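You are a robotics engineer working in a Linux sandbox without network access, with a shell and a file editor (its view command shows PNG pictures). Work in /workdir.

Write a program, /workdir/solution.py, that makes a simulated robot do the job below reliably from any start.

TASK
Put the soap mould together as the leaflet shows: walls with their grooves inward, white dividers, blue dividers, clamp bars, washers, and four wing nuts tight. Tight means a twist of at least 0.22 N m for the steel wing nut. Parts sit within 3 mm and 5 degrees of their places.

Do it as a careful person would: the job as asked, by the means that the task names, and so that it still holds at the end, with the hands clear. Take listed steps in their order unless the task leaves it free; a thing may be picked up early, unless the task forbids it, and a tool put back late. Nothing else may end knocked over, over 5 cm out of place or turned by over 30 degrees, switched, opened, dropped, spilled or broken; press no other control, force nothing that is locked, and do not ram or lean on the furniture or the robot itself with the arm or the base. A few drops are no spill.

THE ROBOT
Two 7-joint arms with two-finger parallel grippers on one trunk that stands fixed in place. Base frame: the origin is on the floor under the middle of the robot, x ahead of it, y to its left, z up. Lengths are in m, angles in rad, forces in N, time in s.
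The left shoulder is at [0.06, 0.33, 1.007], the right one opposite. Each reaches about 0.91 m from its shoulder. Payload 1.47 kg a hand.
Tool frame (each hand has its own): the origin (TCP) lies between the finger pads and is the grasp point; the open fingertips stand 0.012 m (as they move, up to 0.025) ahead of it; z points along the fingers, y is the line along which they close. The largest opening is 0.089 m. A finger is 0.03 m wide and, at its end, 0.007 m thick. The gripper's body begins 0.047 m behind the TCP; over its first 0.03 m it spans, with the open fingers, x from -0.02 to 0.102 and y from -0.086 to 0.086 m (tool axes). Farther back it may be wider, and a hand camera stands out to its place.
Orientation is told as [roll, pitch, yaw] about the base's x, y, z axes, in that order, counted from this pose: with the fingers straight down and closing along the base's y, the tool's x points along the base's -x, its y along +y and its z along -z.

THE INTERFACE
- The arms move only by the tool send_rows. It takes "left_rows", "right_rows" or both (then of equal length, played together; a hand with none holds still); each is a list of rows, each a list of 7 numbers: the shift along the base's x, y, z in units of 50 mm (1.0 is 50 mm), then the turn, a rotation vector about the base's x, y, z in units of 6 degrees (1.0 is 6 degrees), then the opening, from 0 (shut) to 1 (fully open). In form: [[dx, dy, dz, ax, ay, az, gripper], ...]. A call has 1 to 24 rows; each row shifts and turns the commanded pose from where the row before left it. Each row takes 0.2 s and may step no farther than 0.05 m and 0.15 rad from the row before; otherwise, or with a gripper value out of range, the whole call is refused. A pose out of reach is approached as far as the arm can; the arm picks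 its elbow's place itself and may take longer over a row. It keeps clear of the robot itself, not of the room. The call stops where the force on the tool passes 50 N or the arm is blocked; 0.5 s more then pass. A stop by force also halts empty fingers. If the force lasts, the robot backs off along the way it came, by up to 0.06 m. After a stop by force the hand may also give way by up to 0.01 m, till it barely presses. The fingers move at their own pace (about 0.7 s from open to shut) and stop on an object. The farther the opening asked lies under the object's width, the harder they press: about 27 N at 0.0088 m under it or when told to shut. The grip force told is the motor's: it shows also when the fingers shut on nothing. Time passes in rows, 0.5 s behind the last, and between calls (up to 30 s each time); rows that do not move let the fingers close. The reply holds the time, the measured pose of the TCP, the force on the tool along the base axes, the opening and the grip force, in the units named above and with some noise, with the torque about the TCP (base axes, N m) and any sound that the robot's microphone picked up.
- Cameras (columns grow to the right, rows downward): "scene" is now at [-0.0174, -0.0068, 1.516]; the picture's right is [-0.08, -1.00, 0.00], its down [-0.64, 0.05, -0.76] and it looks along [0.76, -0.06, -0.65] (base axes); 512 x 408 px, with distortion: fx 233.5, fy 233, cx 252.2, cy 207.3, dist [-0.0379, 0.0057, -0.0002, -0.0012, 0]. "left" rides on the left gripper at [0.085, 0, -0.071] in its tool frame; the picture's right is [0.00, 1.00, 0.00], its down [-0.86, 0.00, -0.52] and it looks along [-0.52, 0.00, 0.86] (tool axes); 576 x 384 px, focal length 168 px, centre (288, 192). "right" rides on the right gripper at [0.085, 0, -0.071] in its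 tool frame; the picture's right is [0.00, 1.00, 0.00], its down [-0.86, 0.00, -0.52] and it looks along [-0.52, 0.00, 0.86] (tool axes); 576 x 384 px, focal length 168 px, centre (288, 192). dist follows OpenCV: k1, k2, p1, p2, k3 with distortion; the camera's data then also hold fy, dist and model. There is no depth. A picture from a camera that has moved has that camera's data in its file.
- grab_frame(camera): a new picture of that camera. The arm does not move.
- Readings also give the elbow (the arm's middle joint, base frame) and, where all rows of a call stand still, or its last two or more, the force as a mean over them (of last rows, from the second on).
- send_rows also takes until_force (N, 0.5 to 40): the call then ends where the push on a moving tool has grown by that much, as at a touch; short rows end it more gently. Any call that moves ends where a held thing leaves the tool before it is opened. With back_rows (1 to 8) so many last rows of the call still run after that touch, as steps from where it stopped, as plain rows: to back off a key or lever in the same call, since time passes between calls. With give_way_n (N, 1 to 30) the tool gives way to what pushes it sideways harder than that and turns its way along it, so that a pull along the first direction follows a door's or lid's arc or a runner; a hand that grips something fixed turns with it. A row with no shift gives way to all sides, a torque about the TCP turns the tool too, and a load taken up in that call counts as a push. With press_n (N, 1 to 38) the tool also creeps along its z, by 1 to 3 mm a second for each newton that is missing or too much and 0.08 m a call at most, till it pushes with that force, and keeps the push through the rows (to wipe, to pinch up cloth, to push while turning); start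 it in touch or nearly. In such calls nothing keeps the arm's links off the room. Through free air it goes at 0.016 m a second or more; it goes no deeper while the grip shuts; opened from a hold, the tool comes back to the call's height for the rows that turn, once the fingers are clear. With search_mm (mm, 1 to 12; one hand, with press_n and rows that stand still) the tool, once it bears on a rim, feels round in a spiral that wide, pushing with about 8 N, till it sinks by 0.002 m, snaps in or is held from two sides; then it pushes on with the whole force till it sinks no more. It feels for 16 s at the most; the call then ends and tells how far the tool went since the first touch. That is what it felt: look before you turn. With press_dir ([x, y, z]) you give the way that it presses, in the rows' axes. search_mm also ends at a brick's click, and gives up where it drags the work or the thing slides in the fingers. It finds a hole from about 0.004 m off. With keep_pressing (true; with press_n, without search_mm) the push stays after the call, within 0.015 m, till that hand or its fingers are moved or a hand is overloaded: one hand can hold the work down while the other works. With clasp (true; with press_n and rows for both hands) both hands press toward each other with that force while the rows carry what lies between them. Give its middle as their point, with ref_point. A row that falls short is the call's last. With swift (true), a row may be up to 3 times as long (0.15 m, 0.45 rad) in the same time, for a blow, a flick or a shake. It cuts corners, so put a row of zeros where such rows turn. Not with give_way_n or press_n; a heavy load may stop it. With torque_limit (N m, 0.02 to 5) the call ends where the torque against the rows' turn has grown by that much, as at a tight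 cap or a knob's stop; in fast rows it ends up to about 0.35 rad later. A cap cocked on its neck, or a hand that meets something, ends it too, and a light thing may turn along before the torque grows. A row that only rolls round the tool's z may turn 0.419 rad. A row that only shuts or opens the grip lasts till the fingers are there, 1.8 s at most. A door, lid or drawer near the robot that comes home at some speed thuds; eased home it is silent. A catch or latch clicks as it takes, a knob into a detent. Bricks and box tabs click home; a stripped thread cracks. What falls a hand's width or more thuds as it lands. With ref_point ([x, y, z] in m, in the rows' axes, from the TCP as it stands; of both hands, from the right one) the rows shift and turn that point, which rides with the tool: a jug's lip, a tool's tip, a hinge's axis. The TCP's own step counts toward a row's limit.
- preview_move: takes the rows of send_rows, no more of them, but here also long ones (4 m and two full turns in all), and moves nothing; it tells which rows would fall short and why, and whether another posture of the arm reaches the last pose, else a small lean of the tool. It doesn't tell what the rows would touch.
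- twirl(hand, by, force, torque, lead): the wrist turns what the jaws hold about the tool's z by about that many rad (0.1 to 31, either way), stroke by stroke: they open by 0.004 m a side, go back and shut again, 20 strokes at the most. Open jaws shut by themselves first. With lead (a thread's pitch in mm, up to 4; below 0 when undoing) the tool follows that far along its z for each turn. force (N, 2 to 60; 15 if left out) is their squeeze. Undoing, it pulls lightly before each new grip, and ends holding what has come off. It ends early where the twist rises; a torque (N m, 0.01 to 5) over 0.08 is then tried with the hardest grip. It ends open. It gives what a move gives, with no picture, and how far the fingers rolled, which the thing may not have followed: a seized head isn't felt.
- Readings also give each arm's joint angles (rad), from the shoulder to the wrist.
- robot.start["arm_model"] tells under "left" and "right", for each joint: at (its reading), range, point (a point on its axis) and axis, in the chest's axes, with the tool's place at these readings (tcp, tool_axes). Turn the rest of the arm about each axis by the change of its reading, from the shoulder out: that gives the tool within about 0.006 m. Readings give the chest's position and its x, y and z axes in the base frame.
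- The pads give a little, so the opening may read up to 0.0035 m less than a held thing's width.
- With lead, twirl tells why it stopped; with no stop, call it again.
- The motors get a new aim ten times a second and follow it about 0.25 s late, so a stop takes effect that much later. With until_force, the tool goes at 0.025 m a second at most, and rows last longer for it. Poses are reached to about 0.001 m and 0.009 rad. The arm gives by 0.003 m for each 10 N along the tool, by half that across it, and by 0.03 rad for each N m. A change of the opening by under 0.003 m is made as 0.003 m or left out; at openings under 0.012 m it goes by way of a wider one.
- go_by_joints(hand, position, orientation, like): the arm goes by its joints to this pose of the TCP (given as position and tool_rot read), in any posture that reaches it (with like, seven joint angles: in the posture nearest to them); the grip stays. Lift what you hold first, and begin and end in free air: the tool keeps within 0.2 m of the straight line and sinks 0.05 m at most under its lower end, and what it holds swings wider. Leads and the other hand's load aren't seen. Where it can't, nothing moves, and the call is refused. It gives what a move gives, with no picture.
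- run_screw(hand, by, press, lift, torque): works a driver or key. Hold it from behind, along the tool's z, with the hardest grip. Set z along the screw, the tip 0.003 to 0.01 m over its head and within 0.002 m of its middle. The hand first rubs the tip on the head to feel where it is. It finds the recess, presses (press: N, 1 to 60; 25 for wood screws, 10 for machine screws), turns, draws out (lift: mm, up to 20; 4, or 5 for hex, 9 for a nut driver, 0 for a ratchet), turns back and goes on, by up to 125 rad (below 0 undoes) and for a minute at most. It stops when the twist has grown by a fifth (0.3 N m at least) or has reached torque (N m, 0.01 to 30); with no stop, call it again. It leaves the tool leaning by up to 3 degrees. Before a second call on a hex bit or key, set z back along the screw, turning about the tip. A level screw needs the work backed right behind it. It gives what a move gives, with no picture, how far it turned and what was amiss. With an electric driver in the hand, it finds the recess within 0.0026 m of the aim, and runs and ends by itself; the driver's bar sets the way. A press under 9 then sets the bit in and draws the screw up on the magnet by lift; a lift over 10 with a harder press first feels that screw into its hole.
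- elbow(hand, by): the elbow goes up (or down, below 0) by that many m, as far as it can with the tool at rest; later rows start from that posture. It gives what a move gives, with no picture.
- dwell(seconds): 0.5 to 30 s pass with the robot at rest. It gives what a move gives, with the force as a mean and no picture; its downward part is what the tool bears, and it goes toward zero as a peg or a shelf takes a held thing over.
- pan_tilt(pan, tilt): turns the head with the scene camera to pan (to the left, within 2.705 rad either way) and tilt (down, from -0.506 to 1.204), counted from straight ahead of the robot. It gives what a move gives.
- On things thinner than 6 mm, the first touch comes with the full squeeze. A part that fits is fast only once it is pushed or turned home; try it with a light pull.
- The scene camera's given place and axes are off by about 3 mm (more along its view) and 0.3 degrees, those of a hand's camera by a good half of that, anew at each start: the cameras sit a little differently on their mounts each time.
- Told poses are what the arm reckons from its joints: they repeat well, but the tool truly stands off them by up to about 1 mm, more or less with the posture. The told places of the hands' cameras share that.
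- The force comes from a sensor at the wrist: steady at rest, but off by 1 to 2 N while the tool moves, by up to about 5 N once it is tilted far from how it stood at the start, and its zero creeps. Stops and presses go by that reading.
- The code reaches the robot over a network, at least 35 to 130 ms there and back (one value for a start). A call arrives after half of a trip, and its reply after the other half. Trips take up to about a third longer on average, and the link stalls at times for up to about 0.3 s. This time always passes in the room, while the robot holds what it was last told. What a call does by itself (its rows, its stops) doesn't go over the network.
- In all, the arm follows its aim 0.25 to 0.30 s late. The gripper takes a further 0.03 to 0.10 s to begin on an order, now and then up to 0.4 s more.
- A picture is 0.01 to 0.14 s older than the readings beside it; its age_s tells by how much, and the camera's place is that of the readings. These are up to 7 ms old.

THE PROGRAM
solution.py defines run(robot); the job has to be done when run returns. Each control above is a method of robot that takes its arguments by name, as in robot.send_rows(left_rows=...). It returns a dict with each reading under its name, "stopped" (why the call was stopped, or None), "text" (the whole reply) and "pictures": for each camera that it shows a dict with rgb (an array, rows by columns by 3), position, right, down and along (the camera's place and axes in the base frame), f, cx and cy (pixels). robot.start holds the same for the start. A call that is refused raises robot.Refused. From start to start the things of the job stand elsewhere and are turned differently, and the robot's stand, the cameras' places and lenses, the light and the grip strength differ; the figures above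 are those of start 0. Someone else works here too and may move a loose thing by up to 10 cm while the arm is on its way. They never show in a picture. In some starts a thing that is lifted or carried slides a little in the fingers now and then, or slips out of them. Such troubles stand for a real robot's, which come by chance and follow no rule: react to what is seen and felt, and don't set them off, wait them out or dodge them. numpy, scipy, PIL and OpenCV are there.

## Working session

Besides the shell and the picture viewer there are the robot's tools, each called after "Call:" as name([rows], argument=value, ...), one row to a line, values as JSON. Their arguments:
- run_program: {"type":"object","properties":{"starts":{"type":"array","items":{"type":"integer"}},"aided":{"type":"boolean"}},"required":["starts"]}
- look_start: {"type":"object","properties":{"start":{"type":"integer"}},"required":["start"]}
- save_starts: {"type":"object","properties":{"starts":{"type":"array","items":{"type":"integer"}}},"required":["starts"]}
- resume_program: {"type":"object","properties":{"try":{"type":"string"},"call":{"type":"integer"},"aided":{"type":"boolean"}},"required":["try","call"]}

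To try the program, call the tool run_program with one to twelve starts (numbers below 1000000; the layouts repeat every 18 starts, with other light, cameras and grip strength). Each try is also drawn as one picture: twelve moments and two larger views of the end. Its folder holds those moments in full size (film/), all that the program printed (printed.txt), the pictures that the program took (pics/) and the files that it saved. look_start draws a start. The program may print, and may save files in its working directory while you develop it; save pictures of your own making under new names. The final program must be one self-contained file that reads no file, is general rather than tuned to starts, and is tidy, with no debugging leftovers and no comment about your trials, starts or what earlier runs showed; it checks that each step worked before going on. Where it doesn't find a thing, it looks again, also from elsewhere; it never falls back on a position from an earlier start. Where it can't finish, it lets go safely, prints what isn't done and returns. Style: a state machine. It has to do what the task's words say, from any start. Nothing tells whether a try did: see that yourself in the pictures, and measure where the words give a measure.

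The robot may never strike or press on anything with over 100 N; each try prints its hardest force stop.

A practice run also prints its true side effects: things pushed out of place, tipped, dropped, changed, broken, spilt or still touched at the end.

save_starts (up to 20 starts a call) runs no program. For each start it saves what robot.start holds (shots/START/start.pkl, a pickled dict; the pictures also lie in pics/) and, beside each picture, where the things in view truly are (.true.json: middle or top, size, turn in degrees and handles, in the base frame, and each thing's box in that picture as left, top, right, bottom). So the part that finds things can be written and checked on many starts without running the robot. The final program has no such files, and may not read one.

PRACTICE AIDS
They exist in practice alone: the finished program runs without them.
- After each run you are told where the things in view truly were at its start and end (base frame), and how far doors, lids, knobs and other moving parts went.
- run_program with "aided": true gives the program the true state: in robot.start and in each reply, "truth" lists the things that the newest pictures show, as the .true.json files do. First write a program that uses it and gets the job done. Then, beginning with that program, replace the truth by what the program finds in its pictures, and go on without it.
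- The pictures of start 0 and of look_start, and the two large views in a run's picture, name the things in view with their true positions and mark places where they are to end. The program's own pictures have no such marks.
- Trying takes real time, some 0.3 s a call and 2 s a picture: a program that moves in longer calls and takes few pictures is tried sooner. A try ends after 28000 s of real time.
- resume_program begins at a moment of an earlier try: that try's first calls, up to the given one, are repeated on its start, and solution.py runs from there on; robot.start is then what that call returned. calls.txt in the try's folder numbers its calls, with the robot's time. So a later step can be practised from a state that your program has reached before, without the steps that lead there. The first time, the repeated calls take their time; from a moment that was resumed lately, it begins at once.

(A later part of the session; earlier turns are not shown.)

```bash
cd /workdir && cat src/30_shapes.py src/40_view.py
```

```text
# --------------------------------------------------------------------------- the parts' shapes

TABLE = 0.74
BOARD_TOP = TABLE + 8 * MM      # the rack's floor and the boards that carry washers and nuts
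BASE_HEIGHT, STUD_HEIGHT = 19.6 * MM, 99 * MM
STUDS = [(118, 80), (-118, 80), (118, -80), (-118, -80)]


def rectangle(length, width, middle=0.0, notches=(), depth=0.0):
    """Corners, anticlockwise; notches (place, width) are cut into the +y side."""
    left, right, side = middle - length / 2, middle + length / 2, width / 2
    corners = [(left, -side), (right, -side), (right, side)]
    for place, gap in sorted(notches, reverse=True):
        corners += [(place + gap / 2, side), (place + gap / 2, side - depth),
                    (place - gap / 2, side - depth), (place - gap / 2, side)]
    return corners + [(left, side)]


def outline(corners, z, tone=0):
    """Points on the rim of a level face, as rows (x, y, z, outward x, outward y, tone), in mm."""
    rows = []
    for start, end in zip(np.array(corners, float), np.roll(corners, -1, axis=0)):
        length = np.linalg.norm(end - start)
        along = (end - start) / length
        margin = min(2.5, 0.4 * length)
        for distance in np.linspace(margin, length - margin, int(np.clip(length / 5, 3, 24))):
            rows.append([*(start + along * distance), z, along[1], -along[0], tone])
    return rows


def circle(x, y, z, diameter, hole=False, tone=0, angles=range(0, 360, 20)):
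    side = -1 if hole else 1
    return [[x + c * diameter / 2, y + s * diameter / 2, z, side * c, side * s, tone]
            for c, s in ((np.cos(angle * DEG), np.sin(angle * DEG)) for angle in angles)]


class Shape:
    """A kind of part: its size, the rims of its upper faces and the boxes that it fills."""

    def __init__(self, name, size, rims, colours, boxes=None):
        self.name, self.size, self.colours = name, np.array(size) * MM, colours
        self.small = size[0] < 50
        rims = np.array(rims, float)
        self.points = rims[:, :3] * MM
        self.outward = np.pad(rims[:, 3:5], ((0, 0), (0, 1)))
        self.tones = rims[:, 5].astype(int)
        self.boxes = np.array(boxes or [((0, 0, size[2] / 2), size)], float) * MM


BASE = Shape("base", (296, 208, 18.6), outline(rectangle(296, 208), 18.6) + outline(rectangle(187.7, 139.4), 19, tone=1),
             ("wood", "white"), [((0, 0, 9.3), (296, 208, 18.6))] + [((x, y, 58.5), (8, 8, 81)) for x, y in STUDS])
LONG_WALL = Shape("long wall", (268, 20, 45),
                  outline(rectangle(268, 20.2, 0, [(100, 15.2), (48, 7.3), (0, 7.3), (-48, 7.3), (-100, 15.2)], 5), 45)
                  + circle(118, 0, 45, 10.4, hole=True) + circle(-118, 0, 45, 10.4, hole=True), ("wood",))
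SHORT_WALL = Shape("short wall", (148, 12, 45), outline(rectangle(146.2, 12.3, 0, [(24, 7.2), (-24, 7.2)], 4), 45), ("wood",))
WHITE_DIVIDER = Shape("white divider", (194, 4, 55),
                      [row for length, middle in ((46.2, -74.3), (41.8, -24), (41.8, 24), (46.2, 74.3))
                       for row in outline(rectangle(length, 4.3, middle), 55)], ("white",))
BLUE_DIVIDER = Shape("blue divider", (148, 4, 55), outline(rectangle(148.2, 4.3), 55), ("blue",))
BAR = Shape("clamp bar", (196, 32, 14.5), outline(rectangle(196, 32), 14.5)
            + circle(80, 0, 14.5, 10.5, hole=True) + circle(-80, 0, 14.5, 10.5, hole=True), ("wood",))
WASHER = Shape("washer", (22, 22, 9), [row for z in (0, 9) for row in circle(0, 0, z, 21.3, angles=range(0, 360, 10))], ("black",))
NUT = Shape("wing nut", (40, 16, 22), circle(0, 0, 10.6, 16.2, angles=[a + b for a in (0, 180) for b in range(30, 151, 10)])
            + circle(0, 0, 10.6, 7.4, hole=True), ("steel",),
            [((0, 0, 5.3), (14, 14, 10.6)), ((15, 0, 13), (8, 1.5, 16)), ((-15, 0, 13), (8, 1.5, 16))])
BOARD = Shape("board", (112, 98, 8), outline(rectangle(112, 98), 8), ("wood",))
WING_CRESTS = np.array([(end * x, 0, z) for x, z in ((10, 16), (12, 19), (14, 21), (16, 22), (18, 21)) for end in (1, -1)]) * MM


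# --------------------------------------------------------------------------- pictures

# One finger's outline in the hand camera, (pixels from the middle column, row), for four openings.
FINGER_OUTLINES = {
    0.000: [(0, 209), (10, 209), (23, 229), (37, 268), (78, 306), (142, 323), (160, 384), (0, 384), (0, 290), (0, 235)],
    0.040: [(33, 209), (44, 209), (57, 229), (84, 268), (130, 304), (188, 330), (228, 384), (38, 384), (34, 290), (28, 235)],
    0.062: [(48, 213), (61, 213), (73, 230), (102, 268), (150, 302), (195, 333), (252, 384), (75, 384), (55, 296), (44, 240)],
    0.089: [(75, 221), (87, 221), (97, 232), (124, 268), (170, 300), (218, 335), (262, 384), (110, 384), (88, 312), (66, 251)]}
HAND_OUTLINE = [(0, 316), (115, 316), (170, 340), (225, 384), (0, 384)]


def hand_mask(opening, shape, margin=5):
    outlines = np.array(list(FINGER_OUTLINES.values()), float)
    finger = np.apply_along_axis(lambda values: np.interp(opening, list(FINGER_OUTLINES), values), 0, outlines)
    mask = np.zeros(shape, np.uint8)
    for corners, side in itertools.product((finger, np.array(HAND_OUTLINE)), (1, -1)):
        cv2.fillPoly(mask, [np.int32(corners * (side, 1) + (shape[1] / 2, 0))], 1)
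    return cv2.dilate(mask, np.ones((2 * margin + 1,) * 2, np.uint8)) > 0


class View:
    """A picture of a hand camera, with the camera's place."""

    def __init__(self, picture, opening, side, correction):
        self.side = side
        self.image = cv2.GaussianBlur(np.asarray(picture["rgb"], np.float32), (0, 0), 0.5)
        axes = np.array([picture["right"], picture["down"], picture["along"]]).T
        self.told = frame(picture["position"], Rotation.from_matrix(axes).as_matrix())
        self.pose = self.told @ correction
        self.focal, self.centre = picture["f"], np.array([picture["cx"], picture["cy"]]) - 0.5
        self.clear = np.float32(~hand_mask(opening, self.image.shape[:2]))
        self.clear[:2], self.clear[-2:], self.clear[:, :2], self.clear[:, -2:] = 0, 0, 0, 0

    def project(self, points):
        local = apply(inverse(self.pose), points)
        return local[..., :2] / np.maximum(local[..., 2:], 1e-4) * self.focal + self.centre

    def sample(self, pixels, image=None):
        """The image's values at a table of pixels."""
        pixels = np.clip(pixels, -9, 9999).astype(np.float32)
        return cv2.remap(self.image if image is None else image, pixels[..., 0], pixels[..., 1], cv2.INTER_LINEAR)

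    def sees(self, points, solids):
        """Which points lie neither behind the hand nor behind one of the (shape, pose) solids."""
        seen = self.sample(self.project(points)[None], self.clear)[0] > 0.99
        for shape, pose in solids:
            into = inverse(pose)
            ends = apply(into, points)
            rays = apply(into, self.pose[:3, 3]) - ends
            rays /= np.linalg.norm(rays, axis=1, keepdims=True)
            rays[np.abs(rays) < 1e-9] = 1e-9
            for middle, size in shape.boxes:
                reach = size / 2 + (1.0 * MM, 1.0 * MM, 0.0)
                near, far = (middle - reach - ends) / rays, (middle + reach - ends) / rays
                enter, leave = np.minimum(near, far).max(axis=1), np.maximum(near, far).min(axis=1)
                seen &= (leave < enter) | (leave < 2 * MM)
        return seen


# --------------------------------------------------------------------------- fitting a shape to edges

PROFILE_STEP = 0.25
GOOD_FIT = 0.5
RESTING = np.array([4 * MM, 4 * MM, 0, 0, 0, 3 * DEG])      # how far a pose may be off, in the part's own axes


def nudge(change):
    return frame(change[:3], turn(change[3:]))


class Rim:
    """A shape's visible rim points in one view, and the edge strength across the rim at each."""

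    def __init__(self, view, shape, pose, solids, reach):
        if shape is WASHER:     # so dark that only its silhouette shows: the top's far half and the foot's near half
            facing = np.sum(shape.outward * (apply(inverse(pose), view.pose[:3, 3]) - shape.points), axis=1) > 0
            shown = facing == (shape.points[:, 2] == 0)
        else:
            shown, solids = True, [*solids, (shape, pose)]
        self.index = np.flatnonzero(shown & view.sees(apply(pose, shape.points), solids))
        points, outward = shape.points[self.index], shape.outward[self.index]
        self.offsets = np.arange(-reach, reach + 0.01, PROFILE_STEP)
        self.strength, self.slope, self.hue = np.zeros((0, len(self.offsets))), np.zeros((0, 6)), np.zeros(0)
        if not len(points):
            return

        def moved(by):
            return (view.project(apply(pose, points + 1e-5 * by)) - self.pixels) / 1e-5

        self.pixels = view.project(apply(pose, points))
        normal = moved(np.cross(UP, outward))[:, ::-1] * (1, -1)
        normal *= np.sign(np.sum(normal * moved(outward), axis=1, keepdims=True)) / np.linalg.norm(normal, axis=1, keepdims=True)
        gradient = np.stack([np.sum(normal * moved(axis), axis=1) for axis in np.eye(3)], axis=1)
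        self.normal, self.slope = normal, np.hstack([gradient, np.cross(points, gradient)])

        def colours(offsets):
            return view.sample(self.pixels[:, None] + offsets[None, :, None] * normal[:, None])

        own = view.sample(view.project(apply(pose, points - 2 * MM * outward))[None])[0]
        self.hue = np.zeros(len(own))
        for tone in np.unique(shape.tones[self.index]):
            group = shape.tones[self.index] == tone
            self.hue[group] = likeness(own[group], shape.colours[tone])
            own[group] = 0 if shape is WASHER else np.median(own[group], axis=0)
        inner = np.linalg.norm(colours(self.offsets - 1.5) - own[:, None], axis=2)
        outer = np.linalg.norm(colours(self.offsets + 1.5) - own[:, None], axis=2)
        self.contrast = np.linalg.norm(colours(self.offsets + 0.6) - colours(self.offsets - 0.6), axis=2)
        leaves_face = np.clip(0.5 + (outer - inner) / (outer + inner + 10), 0, 1)
        self.strength = leaves_face * self.contrast / (self.contrast + 15)

    def edges(self, spread):
        """Each point's offset to its likeliest edge, in pixels, and how sure that edge is."""
        if not len(self.strength):
            return np.zeros(0), np.zeros(0)
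        before, here, after = self.contrast[:, :-2], self.contrast[:, 1:-1], self.contrast[:, 2:]
        merit = ((here >= before) & (here > after)) * self.strength[:, 1:-1]
        best = np.argmax(merit * np.exp(-0.5 * (self.offsets[1:-1] / spread) ** 2), axis=1)
        pick = (np.arange(len(best)), best)
        bend = np.minimum(before[pick] + after[pick] - 2 * here[pick], -1e-6)
        fraction = np.clip(0.5 * (before[pick] - after[pick]) / bend, -0.5, 0.5)
        return self.offsets[best + 1] + fraction * PROFILE_STEP, merit[pick]


def best_shift(rims, slack):
    """Search the level shifts and turns within the slack for the one that meets most edges."""
    slope, strength = np.vstack([rim.slope for rim in rims]), np.vstack([rim.strength for rim in rims])
    steps = np.linspace(-1, 1, 11)
    trials = np.array([(x, y, 0, 0, 0, yaw) for x in steps for y in steps for yaw in steps])
    scores = -0.01 * np.sum(trials ** 2, axis=1)
    strength = np.pad(ndimage.gaussian_filter1d(strength, 2, axis=1), ((0, 0), (1, 1)))
    for direction in (slope[:, 0] ** 2 > slope[:, 1] ** 2, slope[:, 0] ** 2 <= slope[:, 1] ** 2):
        columns = np.rint((trials * slack) @ slope[direction].T / PROFILE_STEP).astype(int) + strength.shape[1] // 2
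        found = strength[np.flatnonzero(direction), np.clip(columns, 0, strength.shape[1] - 1)]
        scores += found.sum(axis=1) / (direction.sum() + 0.1 * len(slope) + 1)
    return trials[np.argmax(scores)] * slack


class Fit:
    """A shape's pose as its rims show it. quality: the share of the visible rim that lies on edges."""

    def __init__(self, views, shape, pose, solids=(), slack=RESTING, search=True):
        def look(reach):
            return [Rim(view, shape, pose, solids, reach) for view in views]

        guess, free = pose, slack > 0
        if search:
            pose = pose @ nudge(best_shift(look(10), slack))
        for spread in (2.0, 1.2, 0.8, 0.6, 0.6):
            self.rims = look(4)
            offsets, sureness = np.hstack([rim.edges(spread) for rim in self.rims])
            slope = np.vstack([rim.slope for rim in self.rims])[:, free]
            weights = sureness / (1 + (offsets / spread) ** 2) ** 2
            drift = np.r_[apply(inverse(guess), pose[:3, 3]), guess[:3, :3].T @ rotation_between(guess, pose)]
            information = slope.T @ (weights[:, None] * slope) + np.diag(slack[free] ** -2)
            change = np.zeros(6)
            change[free] = np.linalg.solve(information, slope.T @ (weights * offsets) - drift[free] / slack[free] ** 2)
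            pose = pose @ nudge(change)
        on_edge = (np.abs(offsets) < 0.9) & (sureness > 0.25) & (np.hstack([rim.hue for rim in self.rims]) > 0.3)
        index = np.hstack([rim.index for rim in self.rims])
        endwise = np.abs(shape.outward[index, 0]) > 0.7
        self.pose, self.count = pose, len(offsets)
        groups = [index >= 0] if shape.small else [endwise, ~endwise]
        self.shares = [on_edge[group].sum() / (group.sum() + 1) for group in groups]
        self.cover = len(np.unique(index)) / min(len(shape.points), 300)
        self.merit = np.mean(self.shares) * min(1.0, 0.5 + self.cover)
        self.good = self.merit > GOOD_FIT
        self.doubt = np.zeros(6)
        self.doubt[free] = np.sqrt(np.diag(np.linalg.inv(information)))
```

```bash
cd /workdir && cat src/50_find.py src/60_plan.py
```

```text
# --------------------------------------------------------------------------- finding parts

def likeness(pixels, colour):
    """How well pixels agree with a colour's name, from 0 to 1."""
    red, green, blue = np.moveaxis(pixels + 4, -1, 0)
    most, least = np.maximum(np.maximum(red, green), blue), np.minimum(np.minimum(red, green), blue)

    def ramp(value, none, full):
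        return np.clip((value - none) / (full - none), 0, 1)

    if colour == "wood":
        return ramp(red / green, 1.0, 1.06) * ramp(red / blue, 1.25, 1.45) * ramp(most, 25, 45)
    if colour == "green":
        return ramp(green / red, 1.02, 1.10) * ramp(green / blue, 0.95, 1.05)
    if colour == "blue":
        return ramp(blue / red, 1.15, 1.4) * ramp(blue / green, 0.95, 1.1)
    if colour == "black":
        return ramp(green, 130, 95)
    dim, bright = (110, 160) if colour == "white" else (30, 60)
    return ramp(most, dim, bright) * ramp(most / least, 1.45, 1.3) * ramp(green / red, 1.2, 1.1)


def level_grid(low, high, z, cell):
    xs, ys = np.arange(low[0], high[0], cell), np.arange(low[1], high[1], cell)
    return np.stack([*np.meshgrid(xs, ys), np.full((len(ys), len(xs)), z)], axis=-1)


def level_maps(views, grid, colours):
    """The views laid over one level: the edges (as doubled angles) and the likeness to each colour."""
    edges, likenesses, total = 0.0, 0.0, 0.0
    for view in views:
        pixels = view.project(grid)
        image = view.sample(pixels)
        weight = cv2.erode(view.sample(pixels, view.clear), np.ones((3, 3))) / np.sum((grid - view.pose[:3, 3]) ** 2, axis=-1)
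        tensor = np.sum((cv2.Sobel(image, -1, 1, 0) + 1j * cv2.Sobel(image, -1, 0, 1)) ** 2, axis=-1)
        edges = edges + weight * tensor / (np.abs(tensor) + 90 ** 2)
        likenesses = likenesses + weight * np.array([likeness(image, colour) for colour in colours])
        total = total + weight
    return edges / (total + 1), likenesses / (total + 1)


def stamp_mean(image, offsets, weights):
    """At each cell, the weighted mean of the image at the given offsets from it."""
    cells = np.rint(offsets[:, :2]).astype(int)
    half = np.abs(cells).max(axis=0)
    kernel = np.zeros(2 * half[::-1] + 1, np.float32)
    np.add.at(kernel, (cells[:, 1] + half[1], cells[:, 0] + half[0]), weights / len(cells))
    return cv2.filter2D(np.float32(image), -1, kernel, borderType=cv2.BORDER_CONSTANT)


def candidates(views, shape, z, low, high, count):
    """The likeliest poses of a shape that stands at height z with its middle between two corners."""
    reach = np.hypot(*shape.size[:2]) / 2
    cell = (2.5 if shape.size[0] * shape.size[1] > 0.005 else 1.5) * MM
    grid = level_grid(np.subtract(low, reach), np.add(high, reach), z + np.median(shape.points[:, 2]), cell)
    edges, likenesses = level_maps(views, grid, shape.colours)
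    edges = ndimage.gaussian_filter(edges, 0.7)
    best, best_yaw = np.zeros(grid.shape[:2]), np.zeros(grid.shape[:2])
    for yaw in np.arange(0, np.pi, 2.3 * cell / reach if reach > 0.03 else np.pi / 3):
        points, outward = shape.points @ turn(UP * yaw).T, shape.outward @ turn(UP * yaw).T
        doubled = (outward[:, 0] + 1j * outward[:, 1]) ** 2
        score = stamp_mean(edges.real, points / cell, doubled.real) + stamp_mean(edges.imag, points / cell, doubled.imag)
        for tone, image in enumerate(likenesses):
            inside = (points - 2 * MM * outward)[shape.tones == tone]
            score *= stamp_mean(image, inside / cell, np.ones(len(inside)))
        best_yaw[score > best] = yaw
        best = np.maximum(best, score)
    best *= np.all((grid[..., :2] >= low) & (grid[..., :2] <= high), axis=-1)
    peaks = np.argwhere((best == ndimage.maximum_filter(best, 9)) & (best > 0.04))
    peaks = sorted(map(tuple, peaks), key=lambda peak: -best[peak])[:count]
    return [flat(*grid[peak][:2], z, best_yaw[peak]) for peak in peaks]


def along_wings(views, pose):
    """A nut's pose, turned so that its x lies along the bright crests of the wings."""
    yaws = np.arange(-90, 90, 4) * DEG
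    crests = np.array([apply(pose @ flat(0, 0, 0, yaw), WING_CRESTS) for yaw in yaws])
    shine = 0.0
    for view in views:
        pixels = view.project(crests)
        colours = view.sample(pixels)
        shine = shine + (likeness(colours, "steel") * colours.min(axis=-1) * view.sample(pixels, view.clear)).sum(axis=1)
    return pose @ flat(0, 0, 0, yaws[np.argmax(ndimage.gaussian_filter1d(shine, 1.5, mode="wrap"))])


def corners(shape, pose, margin=0.0):
    return apply(pose, [(x, y, 0) for x, y in rectangle(*(shape.size[:2] + 2 * margin))])[:, :2]


def gap(first, second):
    """The distance between two convex outlines across the side that parts them best; below 0 if they overlap."""
    sides = np.vstack([np.roll(outline, -1, axis=0) - outline for outline in (first, second)])
    normals = sides[:, ::-1] * (1, -1) / np.linalg.norm(sides, axis=1, keepdims=True)
    one, other = first @ normals.T, second @ normals.T
    return np.max(np.maximum(one.min(axis=0) - other.max(axis=0), other.min(axis=0) - one.max(axis=0)))


def find(views, shape, heights, low, high, count, solids, least=GOOD_FIT):
    """The best fits, up to count, of parts of this shape that stand free of the known solids."""
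    fits = []
    for z in heights:
        for pose in candidates(views, shape, z, low, high, 3 * count + 4):
            ways = [along_wings(views, pose) if shape is NUT else pose]
            if shape in (LONG_WALL, SHORT_WALL):
                ways.append(pose @ flat(0, 0, 0, np.pi))
            fits += [Fit(views, shape, way, solids) for way in ways]
    found = []
    for fit in sorted(fits, key=lambda fit: -fit.merit):
        taken = [(shape, other.pose) for other in found] + [
            (other, pose) for other, pose in solids if pose[2, 3] + other.size[2] > fit.pose[2, 3] + 2 * MM]
        if fit.merit > least and all(gap(corners(shape, fit.pose, -1.5 * MM), corners(*solid, -1.5 * MM)) > 0 for solid in taken):
            found.append(fit)
    return found[:count]


def green_map(views, low, high, cell):
    """Where the bare table shows in at least one view."""
    grid = level_grid(low, high, TABLE, cell)
    green = [likeness(view.sample(pixels), "green") * view.sample(pixels, view.clear)
             for view in views for pixels in [view.project(grid)]]
    return grid, np.max(green, axis=0) > 0.5


def calibrate(views, base):
    """The error in a camera's told place, from views of the base with the hand turned every way."""
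    slack = np.array([0.01, 0.01, 1e-6, 1e-6, 1e-6, 0.05, 0.003, 0.003, 0.003, 0.004, 0.004, 0.004])
    error = np.zeros(6)
    for spread in (5, 4, 3, 2, 1.2, 0.8, 0.6, 0.6):
        information, pull, hits = np.diag(slack ** -2), np.r_[np.zeros(6), -error / slack[6:] ** 2], []
        for view in views:
            view.pose = view.told @ nudge(error)
            rim = Rim(view, BASE, base, [], max(4, 2 * spread))
            offsets, sureness = rim.edges(spread)
            seen_from = inverse(base) @ view.pose
            axes, place = seen_from[:3, :3], seen_from[:3, 3]
            transfer = np.block([[axes, np.cross(place, axes.T).T], [np.zeros((3, 3)), axes]])
            slope, weights = np.hstack([rim.slope, -rim.slope @ transfer]), sureness / (1 + (offsets / spread) ** 2) ** 2
            information += slope.T @ (weights[:, None] * slope)
            pull += slope.T @ (weights * offsets)
            hits += list((np.abs(offsets) < 0.7) & (sureness > 0.25))
        change = np.linalg.solve(information, pull)
        base, error = base @ nudge(change[:6]), error + change[6:]
    return nudge(error), np.mean(hits)


# --------------------------------------------------------------------------- the leaflet

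WALL_TOP = BASE_HEIGHT + LONG_WALL.size[2]
BAR_TOP = WALL_TOP + BAR.size[2]
WASHER_TOP = BAR_TOP + WASHER.size[2]
ANY_YAW = range(0, 360, 30)


class Part:
    def __init__(self, shape, pose):
        self.shape, self.pose = shape, pose


class Place:
    """Where a part belongs on the base. entry: the height from which it has to be guided in."""

    def __init__(self, name, shape, x, y, z, yaws, entry):
        self.name, self.shape, self.entry = name, shape, entry
        self.poses = [flat(x * MM, y * MM, z, yaw * DEG) for yaw in yaws]
        self.seat = None            # the pose on the base of the part that sits here
        self.hand = self.hold = None    # for a nut: the hand that turns it and that hand's last pose on the base
        self.turned, self.tightenings = 0.0, 0

    @property
    def done(self):
        """A nut is tightened once more when all four are on."""
        return self.seat is not None and (self.shape is not NUT or self.tightenings > 1)


def leaflet():
    """The places in the leaflet's order. The base's x points to the right and its y away from the robot."""
    corners = ["far right", "far left", "near right", "near left"]
    return [
        Place("far long wall", LONG_WALL, 0, 80.3, BASE_HEIGHT, [180], STUD_HEIGHT),
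        Place("near long wall", LONG_WALL, 0, -80.3, BASE_HEIGHT, [0], STUD_HEIGHT),
        Place("right short wall", SHORT_WALL, 100, 0, BASE_HEIGHT, [90], WALL_TOP),
        Place("left short wall", SHORT_WALL, -100, 0, BASE_HEIGHT, [-90], WALL_TOP),
        *[Place(f"{name} white divider", WHITE_DIVIDER, 0, y, BASE_HEIGHT, [0, 180], WALL_TOP)
          for name, y in (("far", 24), ("near", -24))],
        *[Place(f"{name} blue divider", BLUE_DIVIDER, x, 0, BASE_HEIGHT, [90, -90], BASE_HEIGHT + WHITE_DIVIDER.size[2])
          for name, x in (("middle", 0), ("left", -48), ("right", 48))],
        *[Place(f"{name} clamp bar", BAR, x, 0, WALL_TOP, [90, -90], STUD_HEIGHT) for name, x in (("left", -118), ("right", 118))],
        *[Place(f"{name} washer", WASHER, x, y, BAR_TOP, ANY_YAW, STUD_HEIGHT) for name, (x, y) in zip(corners, STUDS)],
        *[Place(f"{name} wing nut", NUT, x, y, WASHER_TOP, ANY_YAW, STUD_HEIGHT) for name, (x, y) in zip(corners, STUDS)]]


# --------------------------------------------------------------------------- planning grasps

# The thickness between the pads, and how far the fingertips reach down from the part's top.
HOLDS = {shape: np.array(hold) * MM for shape, hold in (
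    (LONG_WALL, (20, 24)), (SHORT_WALL, (12, 24)), (WHITE_DIVIDER, (4, 20)), (BLUE_DIVIDER, (4, 20)),
    (BAR, (32, 11.5)), (WASHER, (22, 7.3)), (NUT, (16, 20)))}
FINGER_ROOM = 13 * MM           # how much wider than the part the jaws open
LIFT = 0.062                    # straight up out of a rack or off a peg
FREE_AIR = TABLE + 0.125        # nothing on the work area reaches this high


def hand_points(opening):
    """Points on the fingers and on the underside of the gripper, in the tool frame."""
    fingers = [(x, side * (opening / 2 / MM + y), z) for x in np.linspace(-15, 15, 5) for side in (1, -1)
               for z, thick in ((25, 7), (14, 7), (3, 13), (-8, 13), (-18, 17), (-30, 22), (-40, 35), (-47, 48)) for y in (0, thick)]
    body = [(x, y, -47) for x in np.linspace(-20, 102, 16) for y in np.linspace(-48, 48, 13)]
    return np.array(fingers + body) * MM


def clearance(points, solids):
    """The least distance from the points to the solids."""
    least = np.inf
    for shape, pose in solids:
        outside = np.abs(apply(inverse(pose), points)[:, None] - shape.boxes[:, 0]) - shape.boxes[:, 1] / 2
        least = min(least, np.linalg.norm(np.maximum(outside, 0), axis=-1).min())
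    return least


def grip_pose(shape, offset, yaw, lean):
    """The tool's pose in a part's frame."""
    tip = (offset, 0, shape.size[2] - HOLDS[shape][1] + 15 * MM * abs(np.sin(lean)))
    return tool(tip, yaw, lean) @ frame((0, 0, -FINGERTIP))


def grips(shape):
    """The ways to hold a shape, as (awkwardness, pose of the tool in the part's frame)."""
    offsets = [0] if shape.small else [0, 6, -6, 15, -15, 25, -25, 35, -35, 48, -48]
    leans = [0] if shape is NUT else [0, 8, 16] if shape in (WASHER, BAR) else [0, 5, 10, 15, 20, 25, 30]
    return [((4 if shape.small else 1) * lean + 0.6 * abs(offset), grip_pose(shape, offset * MM, yaw * DEG, lean * DEG))
            for offset in offsets for lean in leans for yaw in (ANY_YAW if shape is WASHER else (0, 180))]


def strain(hand, pose, lift):
    """What it costs a hand to stand at this pose and rise from it; infinite if it can't."""
    spare = min(hand.spare_reach(pose), hand.spare_reach(raised(pose, lift)))
    off_middle = abs(hand.wrist_angle(pose) - np.pi)
    if spare < SPARE_REACH or off_middle > 155 * DEG:
        return np.inf
    return max(0.0, 0.025 - spare) / MM * 0.5 + 2 * off_middle


class Plan:
    def __init__(self, cost, hand, grip, target):
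        self.cost, self.hand, self.grip, self.target = cost, hand, grip, target


def plan_move(hands, ways, part, targets, solids, lift=LIFT):
    """The easiest way to take a part and set it down at one of the target poses, or None."""
    options = []
    for hand, (cost, grip) in itertools.product(hands, ways):
        cost += strain(hand, part.pose @ grip, LIFT)
        if cost < np.inf:
            options += [Plan(cost + strain(hand, target @ grip, lift), hand, grip, target) for target in targets]
    points = hand_points(HOLDS[part.shape][0] + FINGER_ROOM)
    for plan in sorted((plan for plan in options if plan.cost < np.inf), key=lambda plan: plan.cost)[:400]:
        if all(clearance(apply(pose @ plan.grip, points), solids) > 1.4 * MM for pose in (part.pose, plan.target)):
            return plan
    return None


# --------------------------------------------------------------------------- planning the base's way

WORK_X = 0.500                  # here both arms reach all four studs with the tool upright
TABLE_AREA = (0.44, -0.70), (0.93, 0.62)


def glide(stations, step):
    """Level poses from station to station, no corner of the base moving farther than a step."""
    poses = []
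    for start, end in zip(stations, stations[1:]):
        shift, spin = end[:3, 3] - start[:3, 3], wrap(heading(end) - heading(start))
        count = int(np.ceil((np.linalg.norm(shift) + 0.18 * abs(spin)) / step))
        poses += [flat(*(start[:3, 3] + shift * part), heading(start) + spin * part) for part in np.arange(1, count + 1) / count]
    return poses


def room_beside(stations, outlines):
    """For each outline, the least gap that the base leaves to it on this way, beyond what it has at the start."""
    way = [corners(BASE, pose) for pose in glide(stations, 0.02)]
    start = corners(BASE, stations[0])
    return np.array([min(gap(place, outline) for place in way) + max(0.0, 8 * MM - gap(start, outline)) for outline in outlines])


def plan_way(start, goals, fixed, movable):
    """Stations for the base that pass the fixed outlines well, and which of the movable ones are in the way."""
    best = None
    for goal in goals:
        between = [[flat(start[0, 3] + (goal[0, 3] - start[0, 3]) * part, y, TABLE, heading(goal))]
                   for part in (0.15, 0.45, 0.75) for y in (-0.04, -0.02, 0.0, 0.02)]
        for stations in ([start, *middle, goal] for middle in [[]] + between):
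            room = room_beside(stations, fixed + movable)
            blocking = room[len(fixed):] < 8 * MM
            least = min([0.02, *room[:len(fixed)], *room[len(fixed):][~blocking]])
            merit = least - 0.008 * blocking.sum() - 0.4 * abs(goal[1, 3]) - 0.001 * len(stations) - (least < 3 * MM)
            if best is None or merit > best[0]:
                best = merit, stations, blocking, least
    return best[1:]


def parking_poses(views, shape, keep_off):
    """Poses on the bare table with room for a part and the fingers around it, the roomiest first."""
    cell = 5 * MM
    grid, bare = green_map(views, (0.42, -0.75), (0.90, 0.68), cell)
    for outline in keep_off:
        bare &= cv2.fillConvexPoly(np.ones(bare.shape, np.uint8), np.int32((outline - grid[0, 0, :2]) / cell), 0) > 0
    room = ndimage.distance_transform_edt(np.pad(bare, 1))[1:-1, 1:-1] * cell
    spots = []
    for yaw in np.arange(0, 180, 15) * DEG:
        spine = np.linspace(-0.5, 0.5, 15)[:, None] * shape.size[0] * np.array([np.sin(yaw), np.cos(yaw)]) / cell
        least = np.min([ndimage.shift(room, -offset, order=0) for offset in spine], axis=0) - shape.size[1] / 2
        spots += [(least[row, column], flat(*grid[row, column], yaw))
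                  for row, column in np.argwhere(least > 0.015) if row % 4 == 0 and column % 4 == 0]
    return spots
```

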